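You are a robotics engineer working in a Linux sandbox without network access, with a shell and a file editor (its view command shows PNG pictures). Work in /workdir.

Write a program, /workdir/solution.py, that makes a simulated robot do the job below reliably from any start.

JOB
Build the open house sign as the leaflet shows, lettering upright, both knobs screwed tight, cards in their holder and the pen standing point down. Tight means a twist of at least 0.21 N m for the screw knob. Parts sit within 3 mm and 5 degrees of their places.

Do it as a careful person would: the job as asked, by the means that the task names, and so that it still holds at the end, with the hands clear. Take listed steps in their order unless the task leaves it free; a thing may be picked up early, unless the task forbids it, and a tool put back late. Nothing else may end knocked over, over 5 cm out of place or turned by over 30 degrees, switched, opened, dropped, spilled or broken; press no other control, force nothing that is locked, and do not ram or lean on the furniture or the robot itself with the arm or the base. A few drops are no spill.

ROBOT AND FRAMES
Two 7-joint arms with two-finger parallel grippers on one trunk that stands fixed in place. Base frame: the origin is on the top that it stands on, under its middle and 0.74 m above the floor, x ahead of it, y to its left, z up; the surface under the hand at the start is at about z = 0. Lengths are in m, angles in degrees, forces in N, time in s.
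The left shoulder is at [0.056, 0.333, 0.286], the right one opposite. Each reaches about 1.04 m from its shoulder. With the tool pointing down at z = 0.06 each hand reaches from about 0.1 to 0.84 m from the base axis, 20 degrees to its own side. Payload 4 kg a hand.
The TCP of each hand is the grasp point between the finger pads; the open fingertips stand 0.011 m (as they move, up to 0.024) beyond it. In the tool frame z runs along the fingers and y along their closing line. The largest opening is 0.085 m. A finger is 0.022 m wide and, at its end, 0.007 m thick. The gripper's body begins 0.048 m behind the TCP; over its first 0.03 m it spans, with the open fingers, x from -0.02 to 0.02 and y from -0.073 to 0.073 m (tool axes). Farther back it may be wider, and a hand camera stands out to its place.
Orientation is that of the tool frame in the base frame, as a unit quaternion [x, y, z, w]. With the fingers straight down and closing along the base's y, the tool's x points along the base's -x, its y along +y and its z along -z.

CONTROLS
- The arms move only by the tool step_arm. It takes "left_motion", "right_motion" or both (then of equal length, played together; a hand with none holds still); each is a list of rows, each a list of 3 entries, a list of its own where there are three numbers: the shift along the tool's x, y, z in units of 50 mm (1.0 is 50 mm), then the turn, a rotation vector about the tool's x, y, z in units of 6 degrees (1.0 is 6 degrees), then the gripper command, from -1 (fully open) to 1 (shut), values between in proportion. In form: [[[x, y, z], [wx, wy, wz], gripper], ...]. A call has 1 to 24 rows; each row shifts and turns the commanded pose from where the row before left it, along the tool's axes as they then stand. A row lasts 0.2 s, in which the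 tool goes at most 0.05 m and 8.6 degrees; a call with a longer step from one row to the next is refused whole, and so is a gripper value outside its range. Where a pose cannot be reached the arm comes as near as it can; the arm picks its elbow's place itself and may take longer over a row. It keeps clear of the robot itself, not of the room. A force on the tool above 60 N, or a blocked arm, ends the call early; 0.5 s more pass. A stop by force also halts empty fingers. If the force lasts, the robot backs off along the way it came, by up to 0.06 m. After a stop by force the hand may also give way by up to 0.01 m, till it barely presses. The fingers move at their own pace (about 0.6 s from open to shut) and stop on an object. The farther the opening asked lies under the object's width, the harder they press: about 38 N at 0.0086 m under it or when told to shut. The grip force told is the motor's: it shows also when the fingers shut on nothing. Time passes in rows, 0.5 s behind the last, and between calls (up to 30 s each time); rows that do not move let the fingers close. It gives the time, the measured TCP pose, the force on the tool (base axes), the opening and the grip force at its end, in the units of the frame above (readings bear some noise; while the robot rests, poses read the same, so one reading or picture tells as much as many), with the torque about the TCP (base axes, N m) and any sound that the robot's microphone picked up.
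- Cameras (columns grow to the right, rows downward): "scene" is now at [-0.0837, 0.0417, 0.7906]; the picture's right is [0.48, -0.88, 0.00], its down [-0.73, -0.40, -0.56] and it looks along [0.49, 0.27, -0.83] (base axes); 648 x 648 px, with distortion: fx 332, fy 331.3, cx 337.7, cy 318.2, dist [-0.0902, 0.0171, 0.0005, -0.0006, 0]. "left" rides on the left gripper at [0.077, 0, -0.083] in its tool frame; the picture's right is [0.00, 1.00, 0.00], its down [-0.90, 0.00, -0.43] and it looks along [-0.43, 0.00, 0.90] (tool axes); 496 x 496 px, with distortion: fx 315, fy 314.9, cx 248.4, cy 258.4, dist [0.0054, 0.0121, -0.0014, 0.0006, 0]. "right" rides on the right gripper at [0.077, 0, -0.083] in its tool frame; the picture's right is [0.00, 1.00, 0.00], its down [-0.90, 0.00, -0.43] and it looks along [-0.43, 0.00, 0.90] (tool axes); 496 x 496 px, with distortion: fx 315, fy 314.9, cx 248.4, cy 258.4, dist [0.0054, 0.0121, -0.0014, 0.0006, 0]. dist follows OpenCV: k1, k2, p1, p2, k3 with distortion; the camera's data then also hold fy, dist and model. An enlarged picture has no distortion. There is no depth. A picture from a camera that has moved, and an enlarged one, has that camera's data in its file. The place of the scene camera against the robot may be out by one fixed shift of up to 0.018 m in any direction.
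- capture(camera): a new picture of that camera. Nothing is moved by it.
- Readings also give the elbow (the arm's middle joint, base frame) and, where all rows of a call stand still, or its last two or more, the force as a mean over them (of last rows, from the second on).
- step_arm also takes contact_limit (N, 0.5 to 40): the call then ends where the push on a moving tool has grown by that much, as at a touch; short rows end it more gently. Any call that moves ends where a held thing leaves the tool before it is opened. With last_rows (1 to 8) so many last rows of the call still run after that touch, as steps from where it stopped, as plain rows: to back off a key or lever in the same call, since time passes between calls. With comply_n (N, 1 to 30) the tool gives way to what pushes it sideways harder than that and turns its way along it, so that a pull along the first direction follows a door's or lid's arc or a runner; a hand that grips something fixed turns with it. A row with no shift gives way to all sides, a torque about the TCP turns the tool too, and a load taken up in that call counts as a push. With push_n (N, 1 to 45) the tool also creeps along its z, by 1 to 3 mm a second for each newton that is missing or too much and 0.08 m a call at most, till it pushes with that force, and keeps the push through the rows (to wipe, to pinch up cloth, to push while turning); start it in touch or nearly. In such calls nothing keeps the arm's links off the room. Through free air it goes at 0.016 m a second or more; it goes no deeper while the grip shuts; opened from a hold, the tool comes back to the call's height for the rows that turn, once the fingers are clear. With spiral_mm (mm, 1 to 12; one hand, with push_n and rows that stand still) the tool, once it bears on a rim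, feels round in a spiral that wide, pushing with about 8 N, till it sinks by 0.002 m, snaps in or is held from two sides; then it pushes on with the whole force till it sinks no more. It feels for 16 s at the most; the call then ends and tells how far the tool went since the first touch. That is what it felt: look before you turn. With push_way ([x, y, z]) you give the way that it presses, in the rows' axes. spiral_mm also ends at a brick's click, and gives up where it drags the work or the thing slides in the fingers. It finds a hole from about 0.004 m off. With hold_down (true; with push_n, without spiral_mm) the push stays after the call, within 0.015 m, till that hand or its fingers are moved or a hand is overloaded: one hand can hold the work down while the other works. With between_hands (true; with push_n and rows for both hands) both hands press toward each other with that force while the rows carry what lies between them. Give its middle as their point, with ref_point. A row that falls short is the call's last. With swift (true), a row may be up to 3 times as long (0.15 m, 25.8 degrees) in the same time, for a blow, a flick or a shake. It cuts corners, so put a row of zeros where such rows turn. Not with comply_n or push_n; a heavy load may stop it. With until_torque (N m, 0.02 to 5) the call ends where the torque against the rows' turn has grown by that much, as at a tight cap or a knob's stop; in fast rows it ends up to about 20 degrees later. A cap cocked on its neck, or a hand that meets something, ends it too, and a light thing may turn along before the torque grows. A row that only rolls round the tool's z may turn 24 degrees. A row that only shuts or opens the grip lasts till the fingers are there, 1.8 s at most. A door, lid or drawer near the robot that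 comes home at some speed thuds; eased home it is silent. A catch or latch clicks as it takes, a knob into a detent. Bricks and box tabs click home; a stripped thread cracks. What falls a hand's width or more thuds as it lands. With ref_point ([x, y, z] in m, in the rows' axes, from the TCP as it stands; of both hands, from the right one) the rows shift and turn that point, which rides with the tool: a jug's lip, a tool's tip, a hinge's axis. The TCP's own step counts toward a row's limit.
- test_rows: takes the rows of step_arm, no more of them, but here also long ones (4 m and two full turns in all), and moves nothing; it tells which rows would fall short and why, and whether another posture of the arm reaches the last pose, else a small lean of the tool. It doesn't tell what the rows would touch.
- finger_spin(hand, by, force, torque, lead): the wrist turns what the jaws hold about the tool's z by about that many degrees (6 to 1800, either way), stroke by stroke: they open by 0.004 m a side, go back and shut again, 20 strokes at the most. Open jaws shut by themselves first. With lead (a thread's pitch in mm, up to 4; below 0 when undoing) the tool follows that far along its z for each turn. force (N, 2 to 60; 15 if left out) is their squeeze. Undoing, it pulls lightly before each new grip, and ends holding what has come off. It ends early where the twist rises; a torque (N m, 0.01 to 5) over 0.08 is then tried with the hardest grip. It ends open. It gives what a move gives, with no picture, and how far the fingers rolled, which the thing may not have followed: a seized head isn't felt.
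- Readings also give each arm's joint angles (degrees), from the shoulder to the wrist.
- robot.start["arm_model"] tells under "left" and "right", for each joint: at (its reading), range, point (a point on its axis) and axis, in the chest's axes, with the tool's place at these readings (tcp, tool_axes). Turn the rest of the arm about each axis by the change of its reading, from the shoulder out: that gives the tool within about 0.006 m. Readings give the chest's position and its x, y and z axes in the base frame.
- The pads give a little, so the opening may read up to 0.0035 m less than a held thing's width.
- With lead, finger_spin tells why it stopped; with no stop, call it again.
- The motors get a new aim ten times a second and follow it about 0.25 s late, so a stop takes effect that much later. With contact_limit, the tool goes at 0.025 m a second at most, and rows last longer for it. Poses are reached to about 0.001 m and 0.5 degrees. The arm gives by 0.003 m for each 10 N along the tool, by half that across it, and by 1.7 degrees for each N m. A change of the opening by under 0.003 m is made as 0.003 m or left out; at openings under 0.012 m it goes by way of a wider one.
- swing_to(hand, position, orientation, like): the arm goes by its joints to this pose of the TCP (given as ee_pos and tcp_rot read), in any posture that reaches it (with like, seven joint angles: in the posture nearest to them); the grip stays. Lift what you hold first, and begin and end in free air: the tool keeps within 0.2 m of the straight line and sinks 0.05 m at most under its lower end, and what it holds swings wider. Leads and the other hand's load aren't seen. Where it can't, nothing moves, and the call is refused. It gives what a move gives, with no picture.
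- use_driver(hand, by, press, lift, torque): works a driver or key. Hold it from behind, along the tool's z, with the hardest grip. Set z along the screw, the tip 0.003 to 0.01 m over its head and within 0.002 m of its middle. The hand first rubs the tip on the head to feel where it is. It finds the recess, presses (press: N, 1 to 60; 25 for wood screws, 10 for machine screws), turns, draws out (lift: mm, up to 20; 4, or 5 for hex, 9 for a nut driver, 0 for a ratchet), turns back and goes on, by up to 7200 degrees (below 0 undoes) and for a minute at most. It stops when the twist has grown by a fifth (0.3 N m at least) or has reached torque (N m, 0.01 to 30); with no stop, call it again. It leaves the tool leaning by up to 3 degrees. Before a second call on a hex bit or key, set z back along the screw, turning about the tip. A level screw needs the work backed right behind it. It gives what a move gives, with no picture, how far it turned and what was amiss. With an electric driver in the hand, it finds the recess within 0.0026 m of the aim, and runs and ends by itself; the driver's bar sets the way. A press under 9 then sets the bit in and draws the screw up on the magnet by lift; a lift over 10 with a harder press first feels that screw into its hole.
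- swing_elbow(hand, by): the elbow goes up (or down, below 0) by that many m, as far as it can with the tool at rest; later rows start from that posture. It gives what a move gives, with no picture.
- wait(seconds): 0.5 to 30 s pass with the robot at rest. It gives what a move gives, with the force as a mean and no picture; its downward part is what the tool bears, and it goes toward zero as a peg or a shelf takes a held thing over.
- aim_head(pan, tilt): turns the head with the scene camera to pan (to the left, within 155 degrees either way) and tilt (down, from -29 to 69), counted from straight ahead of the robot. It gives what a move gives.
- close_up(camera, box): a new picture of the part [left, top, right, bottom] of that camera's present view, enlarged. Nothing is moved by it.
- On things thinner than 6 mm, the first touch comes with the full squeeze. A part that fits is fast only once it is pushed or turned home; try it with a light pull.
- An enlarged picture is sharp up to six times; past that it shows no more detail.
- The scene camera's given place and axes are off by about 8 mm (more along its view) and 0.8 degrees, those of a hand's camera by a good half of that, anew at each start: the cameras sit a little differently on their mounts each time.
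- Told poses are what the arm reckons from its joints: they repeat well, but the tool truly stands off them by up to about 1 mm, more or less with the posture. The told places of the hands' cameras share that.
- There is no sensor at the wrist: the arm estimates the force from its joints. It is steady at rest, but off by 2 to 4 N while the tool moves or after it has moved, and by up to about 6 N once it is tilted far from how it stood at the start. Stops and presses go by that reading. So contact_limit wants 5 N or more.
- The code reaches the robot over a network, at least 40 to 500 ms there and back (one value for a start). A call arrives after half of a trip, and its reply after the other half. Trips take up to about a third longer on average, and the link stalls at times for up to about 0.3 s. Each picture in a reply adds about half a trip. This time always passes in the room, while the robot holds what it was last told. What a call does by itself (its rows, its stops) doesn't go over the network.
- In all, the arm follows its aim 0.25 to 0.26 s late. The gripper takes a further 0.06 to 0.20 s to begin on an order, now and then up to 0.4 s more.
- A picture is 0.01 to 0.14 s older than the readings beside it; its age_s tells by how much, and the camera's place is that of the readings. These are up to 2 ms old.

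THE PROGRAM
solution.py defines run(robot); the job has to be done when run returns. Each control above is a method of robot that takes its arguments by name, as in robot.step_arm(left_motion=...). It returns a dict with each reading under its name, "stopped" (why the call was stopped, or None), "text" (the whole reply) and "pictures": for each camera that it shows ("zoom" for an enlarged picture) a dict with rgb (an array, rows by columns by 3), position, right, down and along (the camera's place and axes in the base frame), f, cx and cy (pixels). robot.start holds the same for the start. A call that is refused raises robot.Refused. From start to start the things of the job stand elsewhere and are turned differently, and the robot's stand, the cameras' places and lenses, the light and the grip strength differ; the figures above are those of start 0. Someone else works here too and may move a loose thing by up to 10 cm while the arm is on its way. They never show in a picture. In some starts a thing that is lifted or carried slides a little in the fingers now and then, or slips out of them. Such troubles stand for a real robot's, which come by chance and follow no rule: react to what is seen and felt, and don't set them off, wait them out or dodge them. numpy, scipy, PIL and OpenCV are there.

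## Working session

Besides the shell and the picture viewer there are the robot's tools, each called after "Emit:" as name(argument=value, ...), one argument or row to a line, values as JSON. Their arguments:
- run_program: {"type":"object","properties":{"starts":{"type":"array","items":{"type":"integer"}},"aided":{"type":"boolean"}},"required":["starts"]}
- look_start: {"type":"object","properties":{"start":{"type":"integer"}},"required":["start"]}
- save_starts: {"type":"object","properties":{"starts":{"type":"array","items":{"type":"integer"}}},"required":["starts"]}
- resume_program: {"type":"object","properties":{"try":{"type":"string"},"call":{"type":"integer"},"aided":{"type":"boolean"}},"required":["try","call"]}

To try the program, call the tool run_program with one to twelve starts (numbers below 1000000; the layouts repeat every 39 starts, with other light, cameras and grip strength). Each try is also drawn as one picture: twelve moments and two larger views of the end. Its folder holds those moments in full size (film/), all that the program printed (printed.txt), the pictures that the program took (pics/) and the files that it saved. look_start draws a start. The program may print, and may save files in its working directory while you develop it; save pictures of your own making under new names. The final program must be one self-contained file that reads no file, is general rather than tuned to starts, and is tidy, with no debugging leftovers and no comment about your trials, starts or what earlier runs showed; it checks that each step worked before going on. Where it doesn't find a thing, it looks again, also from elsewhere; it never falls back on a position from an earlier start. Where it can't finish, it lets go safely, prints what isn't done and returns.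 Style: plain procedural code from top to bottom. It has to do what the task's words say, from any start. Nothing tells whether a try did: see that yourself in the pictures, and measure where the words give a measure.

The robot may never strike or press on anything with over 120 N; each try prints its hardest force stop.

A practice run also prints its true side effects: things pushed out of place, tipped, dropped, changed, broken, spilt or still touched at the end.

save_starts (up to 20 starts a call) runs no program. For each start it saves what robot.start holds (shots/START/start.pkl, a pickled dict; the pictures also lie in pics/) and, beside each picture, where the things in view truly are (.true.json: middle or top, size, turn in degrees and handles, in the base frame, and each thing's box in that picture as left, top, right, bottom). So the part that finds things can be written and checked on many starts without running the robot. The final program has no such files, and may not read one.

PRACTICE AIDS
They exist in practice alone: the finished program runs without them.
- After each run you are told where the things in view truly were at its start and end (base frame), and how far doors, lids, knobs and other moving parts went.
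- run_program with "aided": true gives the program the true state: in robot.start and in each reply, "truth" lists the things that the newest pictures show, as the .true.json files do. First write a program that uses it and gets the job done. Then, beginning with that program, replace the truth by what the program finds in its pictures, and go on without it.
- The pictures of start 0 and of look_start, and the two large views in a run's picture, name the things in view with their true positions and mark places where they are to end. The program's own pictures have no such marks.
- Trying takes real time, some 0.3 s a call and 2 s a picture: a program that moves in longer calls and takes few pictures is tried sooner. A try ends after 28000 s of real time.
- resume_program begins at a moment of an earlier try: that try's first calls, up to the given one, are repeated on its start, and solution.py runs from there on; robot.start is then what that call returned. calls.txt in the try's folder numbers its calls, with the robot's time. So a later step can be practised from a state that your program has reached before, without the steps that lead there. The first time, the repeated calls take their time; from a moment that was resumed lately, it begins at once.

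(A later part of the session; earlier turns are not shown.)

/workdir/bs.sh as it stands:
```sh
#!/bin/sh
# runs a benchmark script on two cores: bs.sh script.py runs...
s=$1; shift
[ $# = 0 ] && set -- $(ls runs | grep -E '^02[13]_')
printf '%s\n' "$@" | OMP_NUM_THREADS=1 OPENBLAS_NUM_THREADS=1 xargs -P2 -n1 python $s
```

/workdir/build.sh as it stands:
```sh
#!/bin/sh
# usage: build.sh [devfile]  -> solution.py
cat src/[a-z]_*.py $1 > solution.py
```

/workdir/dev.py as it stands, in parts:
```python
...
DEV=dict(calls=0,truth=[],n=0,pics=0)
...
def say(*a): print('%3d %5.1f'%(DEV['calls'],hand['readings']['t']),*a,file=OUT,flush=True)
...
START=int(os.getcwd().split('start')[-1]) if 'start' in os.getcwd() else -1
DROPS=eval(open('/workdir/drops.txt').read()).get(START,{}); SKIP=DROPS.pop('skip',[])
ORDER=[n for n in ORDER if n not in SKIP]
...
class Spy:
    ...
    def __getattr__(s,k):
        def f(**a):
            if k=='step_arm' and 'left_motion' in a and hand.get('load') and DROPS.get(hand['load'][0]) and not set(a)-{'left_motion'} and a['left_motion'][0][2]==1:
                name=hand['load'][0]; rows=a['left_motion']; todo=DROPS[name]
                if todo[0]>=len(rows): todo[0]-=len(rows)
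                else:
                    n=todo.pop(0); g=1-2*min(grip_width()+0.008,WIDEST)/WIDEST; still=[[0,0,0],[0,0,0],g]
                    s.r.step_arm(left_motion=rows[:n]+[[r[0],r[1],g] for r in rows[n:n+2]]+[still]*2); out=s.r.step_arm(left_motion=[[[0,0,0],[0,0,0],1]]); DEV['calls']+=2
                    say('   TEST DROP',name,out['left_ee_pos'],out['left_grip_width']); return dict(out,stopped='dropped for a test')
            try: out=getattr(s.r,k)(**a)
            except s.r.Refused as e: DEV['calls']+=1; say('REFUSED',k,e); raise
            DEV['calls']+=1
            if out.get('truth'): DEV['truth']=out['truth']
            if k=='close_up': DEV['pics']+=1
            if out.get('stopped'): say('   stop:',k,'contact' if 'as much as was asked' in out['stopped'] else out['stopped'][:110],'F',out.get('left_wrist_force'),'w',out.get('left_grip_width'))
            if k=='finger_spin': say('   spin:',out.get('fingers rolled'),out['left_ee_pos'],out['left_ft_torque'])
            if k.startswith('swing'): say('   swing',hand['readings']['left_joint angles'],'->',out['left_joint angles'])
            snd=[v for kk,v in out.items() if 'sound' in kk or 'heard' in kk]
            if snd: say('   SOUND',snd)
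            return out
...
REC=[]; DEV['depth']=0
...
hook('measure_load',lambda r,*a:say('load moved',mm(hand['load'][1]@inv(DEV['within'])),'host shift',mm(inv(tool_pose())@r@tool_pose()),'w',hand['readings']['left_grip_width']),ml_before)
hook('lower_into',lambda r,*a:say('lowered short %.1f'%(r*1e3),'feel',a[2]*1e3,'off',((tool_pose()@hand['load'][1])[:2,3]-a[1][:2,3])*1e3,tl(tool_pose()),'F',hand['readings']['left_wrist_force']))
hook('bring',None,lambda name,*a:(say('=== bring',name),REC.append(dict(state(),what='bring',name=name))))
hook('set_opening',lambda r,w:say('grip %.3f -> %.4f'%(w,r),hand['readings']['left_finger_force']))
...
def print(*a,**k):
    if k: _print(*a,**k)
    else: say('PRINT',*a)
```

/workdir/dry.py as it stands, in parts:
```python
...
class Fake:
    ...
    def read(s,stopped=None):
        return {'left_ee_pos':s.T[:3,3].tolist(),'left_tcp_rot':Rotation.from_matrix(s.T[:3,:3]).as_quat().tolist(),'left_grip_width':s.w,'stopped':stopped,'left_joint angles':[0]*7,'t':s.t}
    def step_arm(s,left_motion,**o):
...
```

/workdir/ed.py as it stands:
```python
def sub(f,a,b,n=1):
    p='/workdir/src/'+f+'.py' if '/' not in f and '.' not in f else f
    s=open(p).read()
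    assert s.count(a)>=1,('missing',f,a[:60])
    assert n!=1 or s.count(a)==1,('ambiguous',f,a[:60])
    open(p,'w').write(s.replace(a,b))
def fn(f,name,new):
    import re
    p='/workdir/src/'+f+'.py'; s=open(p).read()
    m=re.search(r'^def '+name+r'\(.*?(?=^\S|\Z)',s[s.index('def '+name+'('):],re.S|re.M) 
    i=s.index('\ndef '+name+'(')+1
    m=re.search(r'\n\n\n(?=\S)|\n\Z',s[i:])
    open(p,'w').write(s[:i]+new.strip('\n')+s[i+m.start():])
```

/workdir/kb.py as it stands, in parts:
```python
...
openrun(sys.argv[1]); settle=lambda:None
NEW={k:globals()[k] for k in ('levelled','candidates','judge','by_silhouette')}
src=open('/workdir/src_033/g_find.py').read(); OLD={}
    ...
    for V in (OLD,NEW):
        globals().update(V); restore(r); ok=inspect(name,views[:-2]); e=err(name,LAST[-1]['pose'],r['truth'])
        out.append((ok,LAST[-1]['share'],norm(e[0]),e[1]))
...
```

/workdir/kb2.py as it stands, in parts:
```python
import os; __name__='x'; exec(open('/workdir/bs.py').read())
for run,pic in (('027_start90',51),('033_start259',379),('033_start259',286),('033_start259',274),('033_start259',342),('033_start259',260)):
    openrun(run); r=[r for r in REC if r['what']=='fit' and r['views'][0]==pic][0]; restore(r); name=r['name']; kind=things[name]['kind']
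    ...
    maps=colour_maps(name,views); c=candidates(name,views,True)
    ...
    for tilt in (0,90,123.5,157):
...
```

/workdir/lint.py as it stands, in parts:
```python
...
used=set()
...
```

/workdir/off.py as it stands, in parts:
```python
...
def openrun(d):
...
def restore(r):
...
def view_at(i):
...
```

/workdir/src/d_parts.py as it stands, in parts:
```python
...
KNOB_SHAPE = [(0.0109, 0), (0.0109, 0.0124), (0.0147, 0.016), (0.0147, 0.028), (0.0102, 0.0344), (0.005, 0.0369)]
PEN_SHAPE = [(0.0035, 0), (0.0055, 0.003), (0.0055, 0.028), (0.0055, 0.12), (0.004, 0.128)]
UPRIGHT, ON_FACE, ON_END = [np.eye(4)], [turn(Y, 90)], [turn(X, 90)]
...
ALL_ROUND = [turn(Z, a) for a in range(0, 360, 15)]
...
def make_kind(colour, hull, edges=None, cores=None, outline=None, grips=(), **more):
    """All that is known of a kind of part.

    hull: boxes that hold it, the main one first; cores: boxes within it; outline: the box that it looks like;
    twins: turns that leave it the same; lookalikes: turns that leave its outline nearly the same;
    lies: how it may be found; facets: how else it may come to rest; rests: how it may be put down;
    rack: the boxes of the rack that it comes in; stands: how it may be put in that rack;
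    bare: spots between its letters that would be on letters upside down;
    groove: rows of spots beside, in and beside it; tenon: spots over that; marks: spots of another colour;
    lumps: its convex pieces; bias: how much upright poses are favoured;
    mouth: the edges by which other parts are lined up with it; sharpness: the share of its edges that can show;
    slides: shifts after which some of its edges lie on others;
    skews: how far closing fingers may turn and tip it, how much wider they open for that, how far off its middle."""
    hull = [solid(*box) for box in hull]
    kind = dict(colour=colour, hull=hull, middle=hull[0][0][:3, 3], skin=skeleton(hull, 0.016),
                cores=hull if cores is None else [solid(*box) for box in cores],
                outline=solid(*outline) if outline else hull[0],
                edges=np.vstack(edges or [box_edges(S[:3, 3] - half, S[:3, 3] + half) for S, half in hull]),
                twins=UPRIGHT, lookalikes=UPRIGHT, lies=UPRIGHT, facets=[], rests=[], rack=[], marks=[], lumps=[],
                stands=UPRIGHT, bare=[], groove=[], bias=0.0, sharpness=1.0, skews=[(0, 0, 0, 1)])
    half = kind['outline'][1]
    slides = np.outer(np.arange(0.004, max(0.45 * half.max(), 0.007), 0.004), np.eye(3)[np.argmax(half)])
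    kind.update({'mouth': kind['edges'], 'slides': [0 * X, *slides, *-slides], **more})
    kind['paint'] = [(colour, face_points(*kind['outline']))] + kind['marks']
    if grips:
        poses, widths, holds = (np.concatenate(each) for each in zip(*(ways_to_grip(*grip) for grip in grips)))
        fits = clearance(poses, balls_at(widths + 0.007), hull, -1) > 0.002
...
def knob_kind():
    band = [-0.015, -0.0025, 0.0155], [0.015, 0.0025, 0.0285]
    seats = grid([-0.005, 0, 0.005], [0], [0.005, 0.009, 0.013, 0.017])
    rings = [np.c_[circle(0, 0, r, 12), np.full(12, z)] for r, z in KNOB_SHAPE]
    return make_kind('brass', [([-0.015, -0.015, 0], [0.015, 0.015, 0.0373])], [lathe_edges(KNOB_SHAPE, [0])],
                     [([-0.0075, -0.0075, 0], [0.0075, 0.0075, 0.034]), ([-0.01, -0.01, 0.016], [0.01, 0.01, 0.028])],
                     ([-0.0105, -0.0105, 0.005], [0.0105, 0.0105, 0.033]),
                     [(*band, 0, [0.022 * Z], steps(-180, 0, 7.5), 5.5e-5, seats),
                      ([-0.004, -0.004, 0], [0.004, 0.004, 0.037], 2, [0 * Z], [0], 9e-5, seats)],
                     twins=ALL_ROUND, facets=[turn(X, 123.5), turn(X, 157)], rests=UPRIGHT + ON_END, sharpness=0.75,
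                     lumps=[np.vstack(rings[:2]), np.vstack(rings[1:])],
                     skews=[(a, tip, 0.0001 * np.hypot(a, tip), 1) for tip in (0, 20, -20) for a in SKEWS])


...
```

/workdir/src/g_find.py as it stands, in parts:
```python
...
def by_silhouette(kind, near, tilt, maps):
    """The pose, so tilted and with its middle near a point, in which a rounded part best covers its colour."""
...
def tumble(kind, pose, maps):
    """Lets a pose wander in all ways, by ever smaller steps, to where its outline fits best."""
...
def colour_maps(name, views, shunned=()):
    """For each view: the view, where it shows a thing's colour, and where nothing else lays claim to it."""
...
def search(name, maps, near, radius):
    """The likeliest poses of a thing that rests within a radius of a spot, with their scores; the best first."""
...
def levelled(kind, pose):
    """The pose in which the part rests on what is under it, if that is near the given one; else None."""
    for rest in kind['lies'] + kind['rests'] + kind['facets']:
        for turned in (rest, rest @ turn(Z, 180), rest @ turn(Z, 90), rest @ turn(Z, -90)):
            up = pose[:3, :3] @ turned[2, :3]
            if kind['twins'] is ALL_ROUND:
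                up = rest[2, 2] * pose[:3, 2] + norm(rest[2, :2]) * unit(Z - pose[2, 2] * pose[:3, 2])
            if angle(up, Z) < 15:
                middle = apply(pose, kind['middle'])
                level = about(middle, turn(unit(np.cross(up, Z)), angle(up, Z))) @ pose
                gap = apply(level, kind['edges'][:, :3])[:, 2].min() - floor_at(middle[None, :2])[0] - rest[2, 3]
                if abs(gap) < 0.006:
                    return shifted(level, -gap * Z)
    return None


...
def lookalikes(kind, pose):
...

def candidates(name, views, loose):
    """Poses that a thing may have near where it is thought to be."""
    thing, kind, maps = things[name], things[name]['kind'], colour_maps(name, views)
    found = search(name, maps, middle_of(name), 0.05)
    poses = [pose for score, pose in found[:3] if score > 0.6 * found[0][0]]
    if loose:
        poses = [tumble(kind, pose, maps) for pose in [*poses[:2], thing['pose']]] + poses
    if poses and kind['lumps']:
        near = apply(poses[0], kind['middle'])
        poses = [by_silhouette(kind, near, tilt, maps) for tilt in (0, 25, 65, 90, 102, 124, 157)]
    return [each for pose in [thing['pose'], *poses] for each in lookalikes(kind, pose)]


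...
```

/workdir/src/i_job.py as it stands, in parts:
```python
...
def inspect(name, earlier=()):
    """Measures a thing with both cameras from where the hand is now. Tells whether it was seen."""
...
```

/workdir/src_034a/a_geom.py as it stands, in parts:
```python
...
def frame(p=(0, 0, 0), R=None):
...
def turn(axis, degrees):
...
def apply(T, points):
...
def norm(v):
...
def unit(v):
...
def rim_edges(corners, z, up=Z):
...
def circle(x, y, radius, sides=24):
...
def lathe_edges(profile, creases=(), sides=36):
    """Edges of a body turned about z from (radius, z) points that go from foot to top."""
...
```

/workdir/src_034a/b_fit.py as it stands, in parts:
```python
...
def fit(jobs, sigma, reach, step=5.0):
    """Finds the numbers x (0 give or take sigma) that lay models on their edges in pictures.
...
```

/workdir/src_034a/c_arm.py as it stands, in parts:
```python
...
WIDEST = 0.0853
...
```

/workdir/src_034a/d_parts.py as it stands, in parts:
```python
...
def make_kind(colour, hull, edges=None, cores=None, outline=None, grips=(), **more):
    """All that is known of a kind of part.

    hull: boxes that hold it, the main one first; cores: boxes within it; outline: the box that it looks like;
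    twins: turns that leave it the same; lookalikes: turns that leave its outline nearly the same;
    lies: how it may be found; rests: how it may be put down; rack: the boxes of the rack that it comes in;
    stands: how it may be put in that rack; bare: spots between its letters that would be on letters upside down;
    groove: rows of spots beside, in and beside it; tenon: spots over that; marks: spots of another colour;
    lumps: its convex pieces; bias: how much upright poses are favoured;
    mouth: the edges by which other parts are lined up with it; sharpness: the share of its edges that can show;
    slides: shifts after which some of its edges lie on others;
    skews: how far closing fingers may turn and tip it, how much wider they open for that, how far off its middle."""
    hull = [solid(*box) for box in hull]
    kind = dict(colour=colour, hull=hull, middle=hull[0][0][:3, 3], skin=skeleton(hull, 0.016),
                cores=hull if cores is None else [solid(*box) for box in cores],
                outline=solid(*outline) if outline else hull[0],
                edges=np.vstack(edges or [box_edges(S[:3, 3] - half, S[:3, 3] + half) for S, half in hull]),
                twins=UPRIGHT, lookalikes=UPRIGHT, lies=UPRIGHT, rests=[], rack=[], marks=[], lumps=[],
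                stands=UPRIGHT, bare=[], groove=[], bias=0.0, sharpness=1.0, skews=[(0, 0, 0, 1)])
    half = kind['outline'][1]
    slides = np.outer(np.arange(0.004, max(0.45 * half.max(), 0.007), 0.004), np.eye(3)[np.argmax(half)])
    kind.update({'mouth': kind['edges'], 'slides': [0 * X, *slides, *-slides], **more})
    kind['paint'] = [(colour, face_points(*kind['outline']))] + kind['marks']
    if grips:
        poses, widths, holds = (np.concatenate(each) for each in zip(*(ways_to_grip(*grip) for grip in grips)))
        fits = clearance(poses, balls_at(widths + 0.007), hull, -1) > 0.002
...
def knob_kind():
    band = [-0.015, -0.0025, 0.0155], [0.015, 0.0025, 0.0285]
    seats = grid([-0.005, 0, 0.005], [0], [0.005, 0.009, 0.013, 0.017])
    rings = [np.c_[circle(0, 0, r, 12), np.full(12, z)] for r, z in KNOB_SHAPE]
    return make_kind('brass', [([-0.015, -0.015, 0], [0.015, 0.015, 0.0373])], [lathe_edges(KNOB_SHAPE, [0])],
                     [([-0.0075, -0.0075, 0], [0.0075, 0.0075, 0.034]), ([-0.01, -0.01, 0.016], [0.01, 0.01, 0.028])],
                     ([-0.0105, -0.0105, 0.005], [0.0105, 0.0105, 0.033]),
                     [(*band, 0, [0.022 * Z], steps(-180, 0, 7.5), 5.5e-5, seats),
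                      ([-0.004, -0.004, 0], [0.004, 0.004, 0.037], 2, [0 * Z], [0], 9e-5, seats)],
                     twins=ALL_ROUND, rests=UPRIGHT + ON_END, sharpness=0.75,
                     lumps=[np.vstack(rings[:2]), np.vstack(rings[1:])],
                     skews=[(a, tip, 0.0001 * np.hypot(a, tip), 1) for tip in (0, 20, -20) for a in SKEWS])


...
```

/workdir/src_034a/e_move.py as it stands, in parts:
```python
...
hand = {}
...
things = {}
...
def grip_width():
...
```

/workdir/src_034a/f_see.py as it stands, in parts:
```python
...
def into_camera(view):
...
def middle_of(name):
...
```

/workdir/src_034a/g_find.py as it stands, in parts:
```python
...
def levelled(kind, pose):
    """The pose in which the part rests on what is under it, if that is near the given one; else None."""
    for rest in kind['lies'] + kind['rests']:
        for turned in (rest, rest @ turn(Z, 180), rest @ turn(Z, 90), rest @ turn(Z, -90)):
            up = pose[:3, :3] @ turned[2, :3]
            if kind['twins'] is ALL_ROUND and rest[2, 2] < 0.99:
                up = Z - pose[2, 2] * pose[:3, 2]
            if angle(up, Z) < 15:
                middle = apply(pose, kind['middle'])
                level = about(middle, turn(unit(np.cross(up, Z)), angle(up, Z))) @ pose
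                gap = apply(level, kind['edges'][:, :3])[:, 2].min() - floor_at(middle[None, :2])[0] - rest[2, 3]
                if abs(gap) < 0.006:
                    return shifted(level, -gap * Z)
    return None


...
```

```bash
cd /workdir && N=6 python ev.py 033_start280 "knob" 88 && cp a.png a1.png && N=6 python ev.py 032_start235 "knob" 148 && cp a.png a2.png && python - <<'E'
from PIL import Image
ims=[Image.open(f'/workdir/a{i}.png') for i in (1,2)]
W=max(i.width for i in ims); o=Image.new('RGB',(W,640*2))
for k,i in enumerate(ims): o.paste(i,(0,640*k))
o.resize((960,960)).save('/workdir/a.png')
E
sed -n '/^def lathe_edges/,/^def /p;/^def rim_edges/,/^def /p;/^def unpainted/,/^def /p;/^def circle/,/^def /p' src/a_geom.py
```

```text
033_280 insp  88 first knob  ok  sh 0.78 p 0.94 n 176 e0   1.3 err [ 0.5  0.3 -0.2] tilt 157.0 yaw   89.8  BAD 1.2s
{'name': 'screw knob', 'centre': [0.425, 0.07, 0.027], 'size': [0.03, 0.03, 0.037], 'yaw': -121.0, 'tilt': 0, 'foot_top_z': [0.008, 0.045]}
    (0.4254 0.0703 0.0268 yaw 59.6 tilt 157.0) sh 0.79 p 0.94 sc 0.85
    (0.4252 0.0698 0.0280 yaw 60.3 tilt 154.0) sh 0.79 p 0.94 sc 0.84
    (0.4254 0.0702 0.0268 yaw 59.2 tilt 157.0) sh 0.79 p 0.94 sc 0.84
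    (0.4255 0.0703 0.0268 yaw 58.8 tilt 157.0) sh 0.78 p 0.94 sc 0.83
    (0.4246 0.0687 0.0316 yaw 60.3 tilt 155.9) sh 0.71 p 0.94 sc 0.79
    (0.4247 0.0687 0.0315 yaw 60.1 tilt 155.4) sh 0.71 p 0.94 sc 0.79
032_235 insp 148 second knob ok  sh 0.53 p 0.96 n 148 e0   9.9 err [-1.3 -1.8  3.8] tilt  67.0 yaw -135.1  BAD 1.7s
{'name': 'screw knob', 'centre': [0.445, 0.119, 0.023], 'size': [0.03, 0.03, 0.037], 'yaw': 0.0, 'tilt': 90, 'foot_top_z': [0.005, 0.041]}
    (0.4451 0.1163 0.0231 yaw -44.6 tilt 156.9) sh 0.57 p 0.95 sc 0.69
    (0.4401 0.1185 0.0304 yaw 93.0 tilt 87.3) sh 0.59 p 0.87 sc 0.68
    (0.4436 0.1175 0.0268 yaw -45.3 tilt 157.0) sh 0.54 p 0.96 sc 0.68
    (0.4438 0.1171 0.0262 yaw -45.8 tilt 156.1) sh 0.54 p 0.95 sc 0.67
    (0.4437 0.1172 0.0268 yaw -45.1 tilt 157.0) sh 0.53 p 0.96 sc 0.67
    (0.4435 0.1175 0.0267 yaw -45.4 tilt 156.6) sh 0.52 p 0.97 sc 0.67
def rim_edges(corners, z, up=Z):
    pts = np.c_[np.array(corners, float), np.full(len(corners), z)]
    return np.array([np.r_[a, b, up, up, 0, 0] for a, b in zip(pts, np.roll(pts, -1, 0))])


def rectangle(x, y, half_x, half_y):
def circle(x, y, radius, sides=24):
    a = np.arange(sides) * 2 * np.pi / sides
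    return np.c_[x + radius * np.cos(a), y + radius * np.sin(a)]


def lathe_edges(profile, creases=(), sides=36):
def lathe_edges(profile, creases=(), sides=36):
    """Edges of a body turned about z from (radius, z) points that go from foot to top."""
    a = np.arange(sides + 1) * 2 * np.pi / sides
    ring = np.c_[np.cos(a), np.sin(a), 0 * a]
    between = unit(ring[1:] + ring[:-1])
    points = [r * ring + z * Z for r, z in profile]
    faces = [unit((z1 - z0) * between + (r0 - r1) * Z) for (r0, z0), (r1, z1) in zip(profile, profile[1:])]
    faces = [np.tile(-Z, (sides, 1))] + faces + [np.tile(Z, (sides, 1))]
    rows = []
    for k, p in enumerate(points):
        rows.append(np.c_[p[:-1], p[1:], faces[k], faces[k + 1], np.tile([k not in creases, 1], (sides, 1))])
        if k:
            rows.append(np.c_[points[k - 1][:-1], p[:-1], faces[k], np.roll(faces[k], 1, 0), np.ones((sides, 2))])
    return np.vstack(rows)


def unpainted(edges):
def unpainted(edges):
    return np.c_[edges[:, :13], np.zeros(len(edges))]


def solid(lo, hi, T=None):
```

View /workdir/a.png

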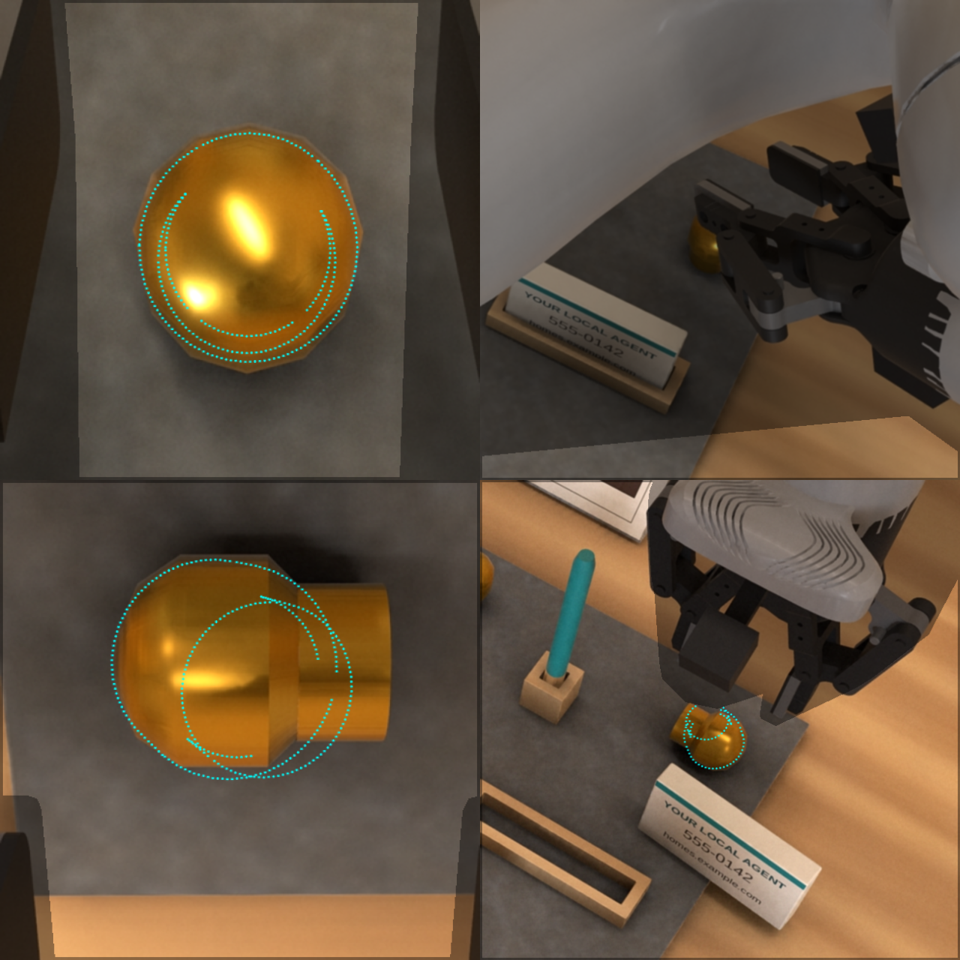

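```bash
cd /workdir && cat > kb3.py <<'E'
import os; __name__='x'; exec(open('/workdir/bs.py').read())
for run,pic in (('027_start90',51),('032_start246',58),('028_start177',120),('027_start130',102),('032_start235',58)):
    openrun(run); r=[r for r in REC if r['what']=='fit' and r['views'][0]==pic][0]; restore(r); name=r['name']; kind=things[name]['kind']
    views=[view_at(i) for i in r['views']]; both_views=lambda *a:views[-2:]; inspect(name,views[:-2]); pose=things[name]['pose']; out=[]
    for rad in np.arange(0.0034,0.0053,0.0002):
        model=dict(kind,edges=rim_edges(circle(0,0,rad),0,-Z))
        x,t=fit([(v,model,lambda x,v=v:into_camera(v)@pose@frame([x[0],x[1],0]),[]) for v in views[:2]],[0.0005,0.0005],0.0006,2.)
        out.append('%.1f:%.2f'%(rad*1e3,t[:,1].sum()/max(t[:,0].sum(),1)))
    print(run,*out)
E
python kb3.py
```

```text
027_start90 3.4:0.67 3.6:0.74 3.8:0.82 4.0:0.84 4.2:0.83 4.4:0.75 4.6:0.64 4.8:0.54 5.0:0.45 5.2:0.40
032_start246 3.4:0.68 3.6:0.78 3.8:0.87 4.0:0.94 4.2:0.93 4.4:0.86 4.6:0.75 4.8:0.63 5.0:0.55 5.2:0.46
028_start177 3.4:0.61 3.6:0.60 3.8:0.63 4.0:0.80 4.2:0.81 4.4:0.74 4.6:0.51 4.8:0.38 5.0:0.30 5.2:0.21
027_start130 3.4:0.40 3.6:0.53 3.8:0.58 4.0:0.65 4.2:0.69 4.4:0.66 4.6:0.54 4.8:0.41 5.0:0.27 5.2:0.21
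032_start235 3.4:0.45 3.6:0.44 3.8:0.49 4.0:0.63 4.2:0.69 4.4:0.70 4.6:0.59 4.8:0.42 5.0:0.28 5.2:0.23
```

```bash
cd /workdir && python - <<'E'
exec(open('/workdir/ed.py').read())
sub('d_parts','''    return make_kind('brass', [([-0.015, -0.015, 0], [0.015, 0.015, 0.0373])], [lathe_edges(KNOB_SHAPE, [0])],''','''    edges = [lathe_edges(KNOB_SHAPE, [0])] + [rim_edges(circle(0, 0, 0.0041), 0, -Z)] * 3  # the hole counts thrice
    return make_kind('brass', [([-0.015, -0.015, 0], [0.015, 0.015, 0.0373])], edges,''')
s=open('/workdir/kb.py').read()
s=s.replace("globals().update(V); restore(r); ok=","globals().update(V); restore(r); CACHE.clear(); things[name]['kind']=dict(KIT[name],edges=lathe_edges(KNOB_SHAPE,[0])) if V is OLD and 'knob' in name else KIT[name]; ok=")
open('/workdir/kb.py','w').write(s)
E
time ./bs.sh kb.py $(ls runs | grep -E '^03[23]_') 028_start177 028_start192 027_start130 027_start90 2>&1 | grep -v '^#'
```

```text
032_start235  58 v3 z0.019 t157 | 1 0.85   0.7   -0.1 | 1 0.88   0.8    0.0 | 
032_start235  68 v2 z0.019 t157 | 1 0.73   2.7    2.5 | 1 0.83   1.8    3.3 | 
032_start235 148 v2 z0.023 t 90 | 1 0.59   8.9   -2.7 | 1 0.56   4.2   67.0 | both bad
032_start236 143 v2 z0.027 t  0 | 1 0.64   1.3    0.0 | 1 0.75   0.7  157.0 | WORSE
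032_start246  58 v3 z0.018 t123 | 1 0.57   3.4  -33.0 | 1 1.00   1.2    0.5 | BETTER
032_start261  64 v3 z0.016 t 99 | 1 1.08   0.9    1.0 | 1 1.11   0.8    1.2 | 
032_start267  85 v2 z0.027 t  0 | 1 0.64   1.0    0.0 | 1 0.75   1.1  157.0 | WORSE
033_start259 127 v2 z0.027 t  0 | 1 0.67   4.6    0.0 | 1 0.67   4.6    0.0 | both bad
033_start259 135 v2 z0.023 t 90 | 1 0.82   4.7   -0.0 | 1 0.82   4.7   -0.0 | both bad
033_start259 151 v2 z0.023 t 90 | 1 0.85   4.7   -0.0 | 1 0.85   4.7   -0.0 | both bad
033_start259 167 v2 z0.023 t 90 | 1 0.79   5.3    0.0 | 1 0.79   5.3   -0.0 | both bad
033_start259 184 v2 z0.023 t 90 | 1 0.84   4.7   -0.0 | 1 0.85   4.7    0.0 | both bad
033_start277  85 v2 z0.027 t  0 | 1 0.57   0.6    0.0 | 1 0.75   0.7  157.0 | WORSE
033_start259 200 v2 z0.023 t 90 | 1 0.86   4.8    0.0 | 1 0.86   4.8    0.0 | both bad
033_start259 216 v2 z0.023 t 90 | 1 0.85   4.9   -0.0 | 1 0.85   4.9   -0.0 | both bad
033_start259 260 v2 z0.015 t 90 | 1 0.70  12.8  -65.7 | 1 0.71   4.1   67.0 | both bad
033_start259 269 v2 z0.015 t 90 | 0 0.45   7.7   63.6 | 0 0.46   5.2   67.0 | both bad
033_start259 274 v3 z0.015 t 90 | 0 0.40   5.3  -90.0 | 1 0.51   4.5   67.0 | both bad
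033_start259 286 v3 z0.015 t 90 | 1 0.51   5.2   62.0 | 1 0.53   4.5   67.0 | both bad
033_start259 295 v2 z0.015 t 90 | 1 0.53   4.1   60.6 | 1 0.62   2.8    0.0 | BETTER
033_start280  88 v2 z0.027 t  0 | 1 0.58   0.5    0.0 | 1 0.78   0.8  157.0 | WORSE
033_start259 316 v2 z0.015 t 73 | 1 0.63   2.5   17.0 | 1 0.64   3.0   17.0 | both bad
033_start259 342 v2 z0.018 t124 | 0 0.49   4.0 -124.0 | 1 1.10   3.6  -34.0 | both bad
033_start259 348 v3 z0.018 t124 | 0 0.42   2.5 -124.0 | 1 0.67   2.4   -0.5 | BETTER
033_start259 359 v3 z0.018 t124 | 0 0.45   3.9  -34.0 | 1 0.68   2.0   -0.5 | BETTER
033_start259 379 v3 z0.018 t124 | 0 0.48   4.0  -34.0 | 1 0.67   2.2   -0.5 | BETTER
033_start259 434 v3 z0.018 t124 | 0 0.50   3.9  -34.0 | 1 0.69   2.1   -0.5 | BETTER
033_start259 454 v3 z0.018 t124 | 0 0.47   3.7  -34.0 | 1 0.68   1.8   -0.5 | BETTER
033_start294 113 v2 z0.027 t  0 | 1 0.59   1.3    0.0 | 1 0.66   1.1  157.0 | WORSE
028_start177 120 v3 z0.019 t157 | 1 1.01   0.7   -0.2 | 1 1.00   0.7   -0.0 | 
028_start192  60 v3 z0.017 t105 | 1 0.86   0.8   -0.7 | 1 0.87   0.8   -0.4 | 
/027_start90  51 v3 z0.018 t123 | 1 0.60   3.3  -33.0 | 1 0.91   0.7    0.5 | BETTER
027_start130 102 v3 z0.027 t157 | 1 0.78   1.4   -0.4 | 1 0.84   1.3    0.0 | 
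real	4m52.288s
user	9m14.682s
sys	0m2.294s
```

```bash
cd /workdir && python - <<'E'
exec(open('/workdir/ed.py').read())
sub('g_find','''    for rest in kind['lies'] + kind['rests'] + kind['facets']:
        for turned in (rest, rest @ turn(Z, 180), rest @ turn(Z, 90), rest @ turn(Z, -90)):
            up = pose[:3, :3] @ turned[2, :3]
            if kind['twins'] is ALL_ROUND:
                up = rest[2, 2] * pose[:3, 2] + norm(rest[2, :2]) * unit(Z - pose[2, 2] * pose[:3, 2])
''','''    for rest in kind['lies'] + kind['rests']:
        for turned in (rest, rest @ turn(Z, 180), rest @ turn(Z, 90), rest @ turn(Z, -90)):
            up = pose[:3, :3] @ turned[2, :3]
            if kind['twins'] is ALL_ROUND and rest[2, 2] < 0.99:
                up = Z - pose[2, 2] * pose[:3, 2]
''')
sub('d_parts','''    lies: how it may be found; facets: how else it may come to rest; rests: how it may be put down;
    rack: the boxes of the rack that it comes in; stands: how it may be put in that rack;
    bare: spots between its letters that would be on letters upside down;''','''    lies: how it may be found; rests: how it may be put down; rack: the boxes of the rack that it comes in;
    stands: how it may be put in that rack; bare: spots between its letters that would be on letters upside down;''')
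sub('d_parts',"lies=UPRIGHT, facets=[], rests=[], rack=[],","lies=UPRIGHT, rests=[], rack=[],")
sub('d_parts',"twins=ALL_ROUND, facets=[turn(X, 123.5), turn(X, 157)], rests=UPRIGHT + ON_END, sharpness=0.75,","twins=ALL_ROUND, rests=UPRIGHT + ON_END, sharpness=0.75,")
s=open('/workdir/kb2.py').read()
import re
s=re.sub(r"for run,pic in \(.*\):","for run,pic in (('032_start235',148),('033_start259',342),('033_start280',88)):",s)
open('/workdir/kb2.py','w').write(s)
E
python kb2.py; time ./bs.sh kb.py 032_start235 032_start236 032_start246 032_start267 033_start259 033_start277 033_start280 033_start294 028_start177 027_start130 027_start90 2>&1 | grep -v '^#'
```

```text
032_start235 148 [0.445, 0.119, 0.023] 90
  cands ['(0.4549 0.1195 0.0225 yaw -0.6 tilt 90.2)', '(0.4376 0.1186 0.0316 yaw 90.0 tilt 0.0)', '(0.4376 0.1186 0.0356 yaw -45.0 tilt 25.0)', '(0.4376 0.1186 0.0356 yaw 75.0 tilt 65.0)', '(0.4416 0.1186 0.0316 yaw 90.0 tilt 90.0)', '(0.4416 0.1186 0.0316 yaw -90.0 tilt 102.0)', '(0.4416 0.1186 0.0316 yaw -75.0 tilt 124.0)', '(0.4416 0.1186 0.0316 yaw -45.0 tilt 157.0)']
   0 (0.4438 0.1181 0.0267 yaw 90.1 tilt 0.0) axis 0 sh 0.42 p 0.82 sc 0.54
   90 (0.4450 0.1200 0.0227 yaw 89.5 tilt 90.0) axis -91 sh 0.80 p 0.89 sc 0.83
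   123.5 (0.4435 0.1187 0.0254 yaw -62.7 tilt 123.5) axis -63 sh 0.54 p 0.93 sc 0.67
   157 (0.4444 0.1180 0.0268 yaw 16.4 tilt 157.0) axis 16 sh 0.61 p 0.94 sc 0.72
033_start259 342 [0.408, -0.037, 0.018] 124
  cands ['(0.4342 -0.0117 0.0160 yaw -149.8 tilt 0.1)', '(0.4102 -0.0384 0.0242 yaw 90.0 tilt 0.0)', '(0.4102 -0.0384 0.0242 yaw 135.0 tilt 25.0)', '(0.4102 -0.0384 0.0202 yaw 165.0 tilt 65.0)', '(0.4142 -0.0384 0.0162 yaw 135.0 tilt 90.0)', '(0.4102 -0.0384 0.0162 yaw 180.0 tilt 102.0)', '(0.4102 -0.0384 0.0202 yaw -0.0 tilt 124.0)', '(0.4102 -0.0384 0.0162 yaw 180.0 tilt 157.0)']
   0 (0.4066 -0.0373 0.0186 yaw 88.3 tilt 0.0) axis 0 sh 0.61 p 0.80 sc 0.59
   90 (0.4085 -0.0357 0.0147 yaw -5.0 tilt 90.0) axis 175 sh 1.11 p 0.83 sc 0.91
   123.5 (0.4075 -0.0357 0.0174 yaw 168.3 tilt 123.5) axis 168 sh 1.18 p 0.93 sc 1.09
   157 (0.4089 -0.0372 0.0188 yaw 120.7 tilt 157.0) axis 121 sh 0.69 p 0.92 sc 0.74
033_start280 88 [0.425, 0.07, 0.027] 0
  cands ['(0.4248 0.0703 0.0257 yaw -119.9 tilt 0.2)', '(0.4250 0.0690 0.0233 yaw 90.0 tilt 0.0)', '(0.4250 0.0730 0.0233 yaw 90.0 tilt 25.0)', '(0.4290 0.0730 0.0233 yaw 30.0 tilt 65.0)', '(0.4290 0.0690 0.0233 yaw -30.0 tilt 90.0)', '(0.4290 0.0690 0.0233 yaw 150.0 tilt 102.0)', '(0.4290 0.0690 0.0233 yaw 135.0 tilt 124.0)', '(0.4250 0.0690 0.0313 yaw 60.0 tilt 157.0)']
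   0 (0.4253 0.0700 0.0267 yaw 89.5 tilt 0.0) axis 0 sh 0.57 p 0.97 sc 0.69
   90 (0.4293 0.0695 0.0227 yaw -30.5 tilt 90.0) axis 149 sh 0.64 p 0.79 sc 0.67
   123.5 (0.4254 0.0702 0.0254 yaw 59.8 tilt 123.5) axis 60 sh 0.60 p 0.81 sc 0.67
   157 (0.4255 0.0701 0.0268 yaw 75.7 tilt 157.0) axis 76 sh 0.75 p 0.93 sc 0.82
032_start235  58 v3 z0.019 t157 | 1 0.85   0.7   -0.1 | 1 0.91   0.8    0.1 | 
032_start235  68 v2 z0.019 t157 | 1 0.73   2.7    2.5 | 1 0.83   1.8    3.3 | 
032_start235 148 v2 z0.023 t 90 | 1 0.59   8.9   -2.7 | 1 0.57   5.3   66.8 | both bad
032_start246  58 v3 z0.018 t123 | 1 0.57   3.4  -33.0 | 1 1.01   1.1    0.7 | BETTER
033_start259 127 v2 z0.027 t  0 | 1 0.67   4.6    0.0 | 1 0.67   4.6    0.0 | both bad
033_start259 135 v2 z0.023 t 90 | 1 0.82   4.7   -0.0 | 1 0.82   4.7   -0.0 | both bad
033_start259 151 v2 z0.023 t 90 | 1 0.85   4.7   -0.0 | 1 0.85   4.7   -0.0 | both bad
033_start259 167 v2 z0.023 t 90 | 1 0.79   5.3    0.0 | 1 0.79   5.3    0.0 | both bad
033_start259 184 v2 z0.023 t 90 | 1 0.84   4.7   -0.0 | 1 0.85   4.7    0.0 | both bad
033_start259 200 v2 z0.023 t 90 | 1 0.86   4.8    0.0 | 1 0.86   4.8    0.0 | both bad
033_start259 216 v2 z0.023 t 90 | 1 0.85   4.9   -0.0 | 1 0.85   4.9   -0.0 | both bad
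033_start259 260 v2 z0.015 t 90 | 1 0.70  12.8  -65.7 | 1 0.73   8.2   66.9 | both bad
033_start259 269 v2 z0.015 t 90 | 0 0.45   7.7   63.6 | 1 0.51   7.9   67.2 | both bad
033_start259 274 v3 z0.015 t 90 | 0 0.40   5.3  -90.0 | 1 0.52   2.4    0.0 | BETTER
028_start177 120 v3 z0.019 t157 | 1 1.01   0.7   -0.2 | 1 1.09   0.8   -0.2 | 
033_start259 286 v3 z0.015 t 90 | 1 0.51   5.2   62.0 | 0 0.50   2.2    0.0 | both bad
033_start259 295 v2 z0.015 t 90 | 1 0.53   4.1   60.6 | 1 0.62   2.8    0.0 | BETTER
033_start259 316 v2 z0.015 t 73 | 1 0.63   2.5   17.0 | 1 0.64   3.0   17.0 | both bad
033_start259 342 v2 z0.018 t124 | 0 0.49   4.0 -124.0 | 1 1.10   3.6  -34.0 | both bad
033_start259 348 v3 z0.018 t124 | 0 0.42   2.5 -124.0 | 1 0.68   2.0    0.0 | BETTER
033_start259 359 v3 z0.018 t124 | 0 0.45   3.9  -34.0 | 1 0.64   5.3   -0.3 | both bad
033_start259 379 v3 z0.018 t124 | 0 0.48   4.0  -34.0 | 1 0.65   3.0    0.1 | BETTER
027_start130 102 v3 z0.027 t157 | 1 0.78   1.4   -0.4 | 1 0.87   1.4   -0.3 | 
033_start259 434 v3 z0.018 t124 | 0 0.50   3.9  -34.0 | 1 0.70   1.9    0.1 | BETTER
033_start259 454 v3 z0.018 t124 | 0 0.47   3.7  -34.0 | 1 0.61   6.2   -0.7 | both bad
/027_start90  51 v3 z0.018 t123 | 1 0.60   3.3  -33.0 | 1 0.93   0.3    0.6 | BETTER
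real	2m18.052s
user	4m29.804s
sys	0m0.868s
```

```bash
cd /workdir && python - <<'E'
exec(open('/workdir/ed.py').read())
fn('g_find','candidates','''def candidates(name, views, loose):
    """Poses that a thing may have near where it is thought to be."""
    thing, kind, maps = things[name], things[name]['kind'], colour_maps(name, views)
    found = search(name, maps, middle_of(name), 0.05)
    poses = [pose for score, pose in found[:3] if score > 0.6 * found[0][0]]
    if loose:
        poses = [tumble(kind, pose, maps) for pose in [*poses[:2], thing['pose']]] + poses
    if poses and kind['lumps']:
        middles = [apply(pose, kind['middle']) for pose in [poses[0]] + [pose for _, pose in found[:1]]]
        poses = [by_silhouette(kind, middle, tilt, maps) for middle in middles for tilt in KNOB_TILTS]
    return [each for pose in [thing['pose'], *poses] for each in lookalikes(kind, pose)]
''')
sub('d_parts',"PEN_SHAPE =","KNOB_TILTS = 0, 25, 65, 90, 102, 124, 157\nPEN_SHAPE =")
E
time ./bs.sh kb.py 032_start235 032_start236 032_start246 032_start267 033_start259 033_start277 033_start280 033_start294 028_start177 027_start130 027_start90 2>&1 | grep -v '^#\|   4.[6-9] .*   4.[6-9] '
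```

```text
032_start235  58 v3 z0.019 t157 | 1 0.85   0.7   -0.1 | 1 0.91   0.8    0.1 | 
032_start235  68 v2 z0.019 t157 | 1 0.73   2.7    2.5 | 1 0.83   1.8    3.3 | 
032_start235 148 v2 z0.023 t 90 | 1 0.59   8.9   -2.7 | 1 0.79   1.1    0.0 | BETTER
032_start246  58 v3 z0.018 t123 | 1 0.57   3.4  -33.0 | 1 1.01   1.1    0.7 | BETTER
033_start259 167 v2 z0.023 t 90 | 1 0.79   5.3    0.0 | 1 0.79   5.3    0.0 | both bad
033_start259 260 v2 z0.015 t 90 | 1 0.70  12.8  -65.7 | 1 0.73   8.2   66.9 | both bad
033_start259 269 v2 z0.015 t 90 | 0 0.45   7.7   63.6 | 0 0.42   8.5   34.1 | both bad
028_start177 120 v3 z0.019 t157 | 1 1.01   0.7   -0.2 | 1 1.09   0.8   -0.2 | 
033_start259 274 v3 z0.015 t 90 | 0 0.40   5.3  -90.0 | 1 0.52   2.4    0.0 | BETTER
033_start259 286 v3 z0.015 t 90 | 1 0.51   5.2   62.0 | 0 0.50   2.2    0.0 | both bad
033_start259 295 v2 z0.015 t 90 | 1 0.53   4.1   60.6 | 1 0.62   2.8    0.0 | BETTER
033_start259 316 v2 z0.015 t 73 | 1 0.63   2.5   17.0 | 1 0.64   3.0   17.0 | both bad
033_start259 342 v2 z0.018 t124 | 0 0.49   4.0 -124.0 | 1 1.09   3.6  -34.0 | both bad
033_start259 348 v3 z0.018 t124 | 0 0.42   2.5 -124.0 | 1 0.68   2.0    0.0 | BETTER
033_start259 359 v3 z0.018 t124 | 0 0.45   3.9  -34.0 | 1 0.64   5.3   -0.3 | both bad
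027_start130 102 v3 z0.027 t157 | 1 0.78   1.4   -0.4 | 1 0.87   1.4   -0.3 | 
033_start259 379 v3 z0.018 t124 | 0 0.48   4.0  -34.0 | 1 0.69   1.9    0.1 | BETTER
033_start259 434 v3 z0.018 t124 | 0 0.50   3.9  -34.0 | 1 0.70   1.9    0.1 | BETTER
033_start259 454 v3 z0.018 t124 | 0 0.47   3.7  -34.0 | 1 0.67   2.8    0.3 | BETTER
/027_start90  51 v3 z0.018 t123 | 1 0.60   3.3  -33.0 | 1 0.93   0.3    0.6 | BETTER
real	2m48.347s
user	5m32.757s
sys	0m0.958s
```

```bash
cd /workdir && python - <<'E'
s=open('dev.py').read()
s=s.replace("SKIP=DROPS.pop('skip',[])","SKIP=DROPS.pop('skip',[]); SEAT=DROPS.pop('seat',[])")
s=s.replace("            try: out=getattr(s.r,k)(**a)\n","""            if k=='step_arm' and a.get('contact_limit')==7 and hand.get('load') and hand['load'][0] in SEAT and DEV.get('hosted'):
                name=hand['load'][0]; SEAT.remove(name); g=1-2*min(grip_width()+0.008,WIDEST)/WIDEST
                s.r.step_arm(left_motion=[[[0,0,0],[0,0,0],g]]*4); s.r.step_arm(left_motion=[[[0,0,-0.5],[0,0,0],g]]*2); out=s.r.step_arm(left_motion=[[[0,0,0],[0,0,0],1]]); DEV['calls']+=3
                say('   TEST DROP over seat',name,out['left_ee_pos'],out['left_grip_width']); return dict(out,stopped='dropped for a test')
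            try: out=getattr(s.r,k)(**a)
""")
s=s.replace("'F',hand['readings']['left_wrist_force']))\nhook('bring'","'F',hand['readings']['left_wrist_force']),lambda place,*a:DEV.update(hosted=bool(place['hosts'])))\nhook('bring'")
open('dev.py','w').write(s)
open('drops.txt','w').write("{295:{'seat':['blue strip','rail']},297:{'seat':['first post','cards']},299:{'seat':['first knob','pen']},309:{'seat':['green strip','holder']},300:{'seat':['red panel','second knob']}}")
E
grep -n "hosted" dev.py | cut -c1-80; ./build.sh dev.py; python lint.py; cat dd.sh; time ./dd.sh 0 3 12 22 24 | tail -8; cp -r src src_034; rm -rf src_034a
```

```text
31:            if k=='step_arm' and a.get('contact_limit')==7 and hand.get('load
84:hook('lower_into',lambda r,*a:say('lowered short %.1f'%(r*1e3),'feel',a[2]*1e
unused globals {'hand_balls'}
long lines [] total 2196
#!/bin/bash
# dd.sh seed layouts...
seed=$1; shift; a=(); b=(); i=0
for x in "$@"; do if (( i % 2 )); then b+=($x); else a+=($x); fi; i=$((i+1)); done
export OMP_NUM_THREADS=1 OPENBLAS_NUM_THREADS=1
cd /workdir; python dry.py $seed ${a[@]} > /tmp/d0.txt 2>&1 & python dry.py $seed ${b[@]} > /tmp/d1.txt 2>&1; wait; cat /tmp/d0.txt /tmp/d1.txt | sort -n | cut -c1-200
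3 OK picks 16 t 459 cpu 25 fk:16 sk:14 car:14  
12 OK picks 14 t 427 cpu 12 sk:22  
22 OK picks 14 t 418 cpu 11 sk:18  
24 OK picks 14 t 420 cpu 16 car:14  
real	0m36.306s
user	1m4.225s
sys	0m0.335s
```

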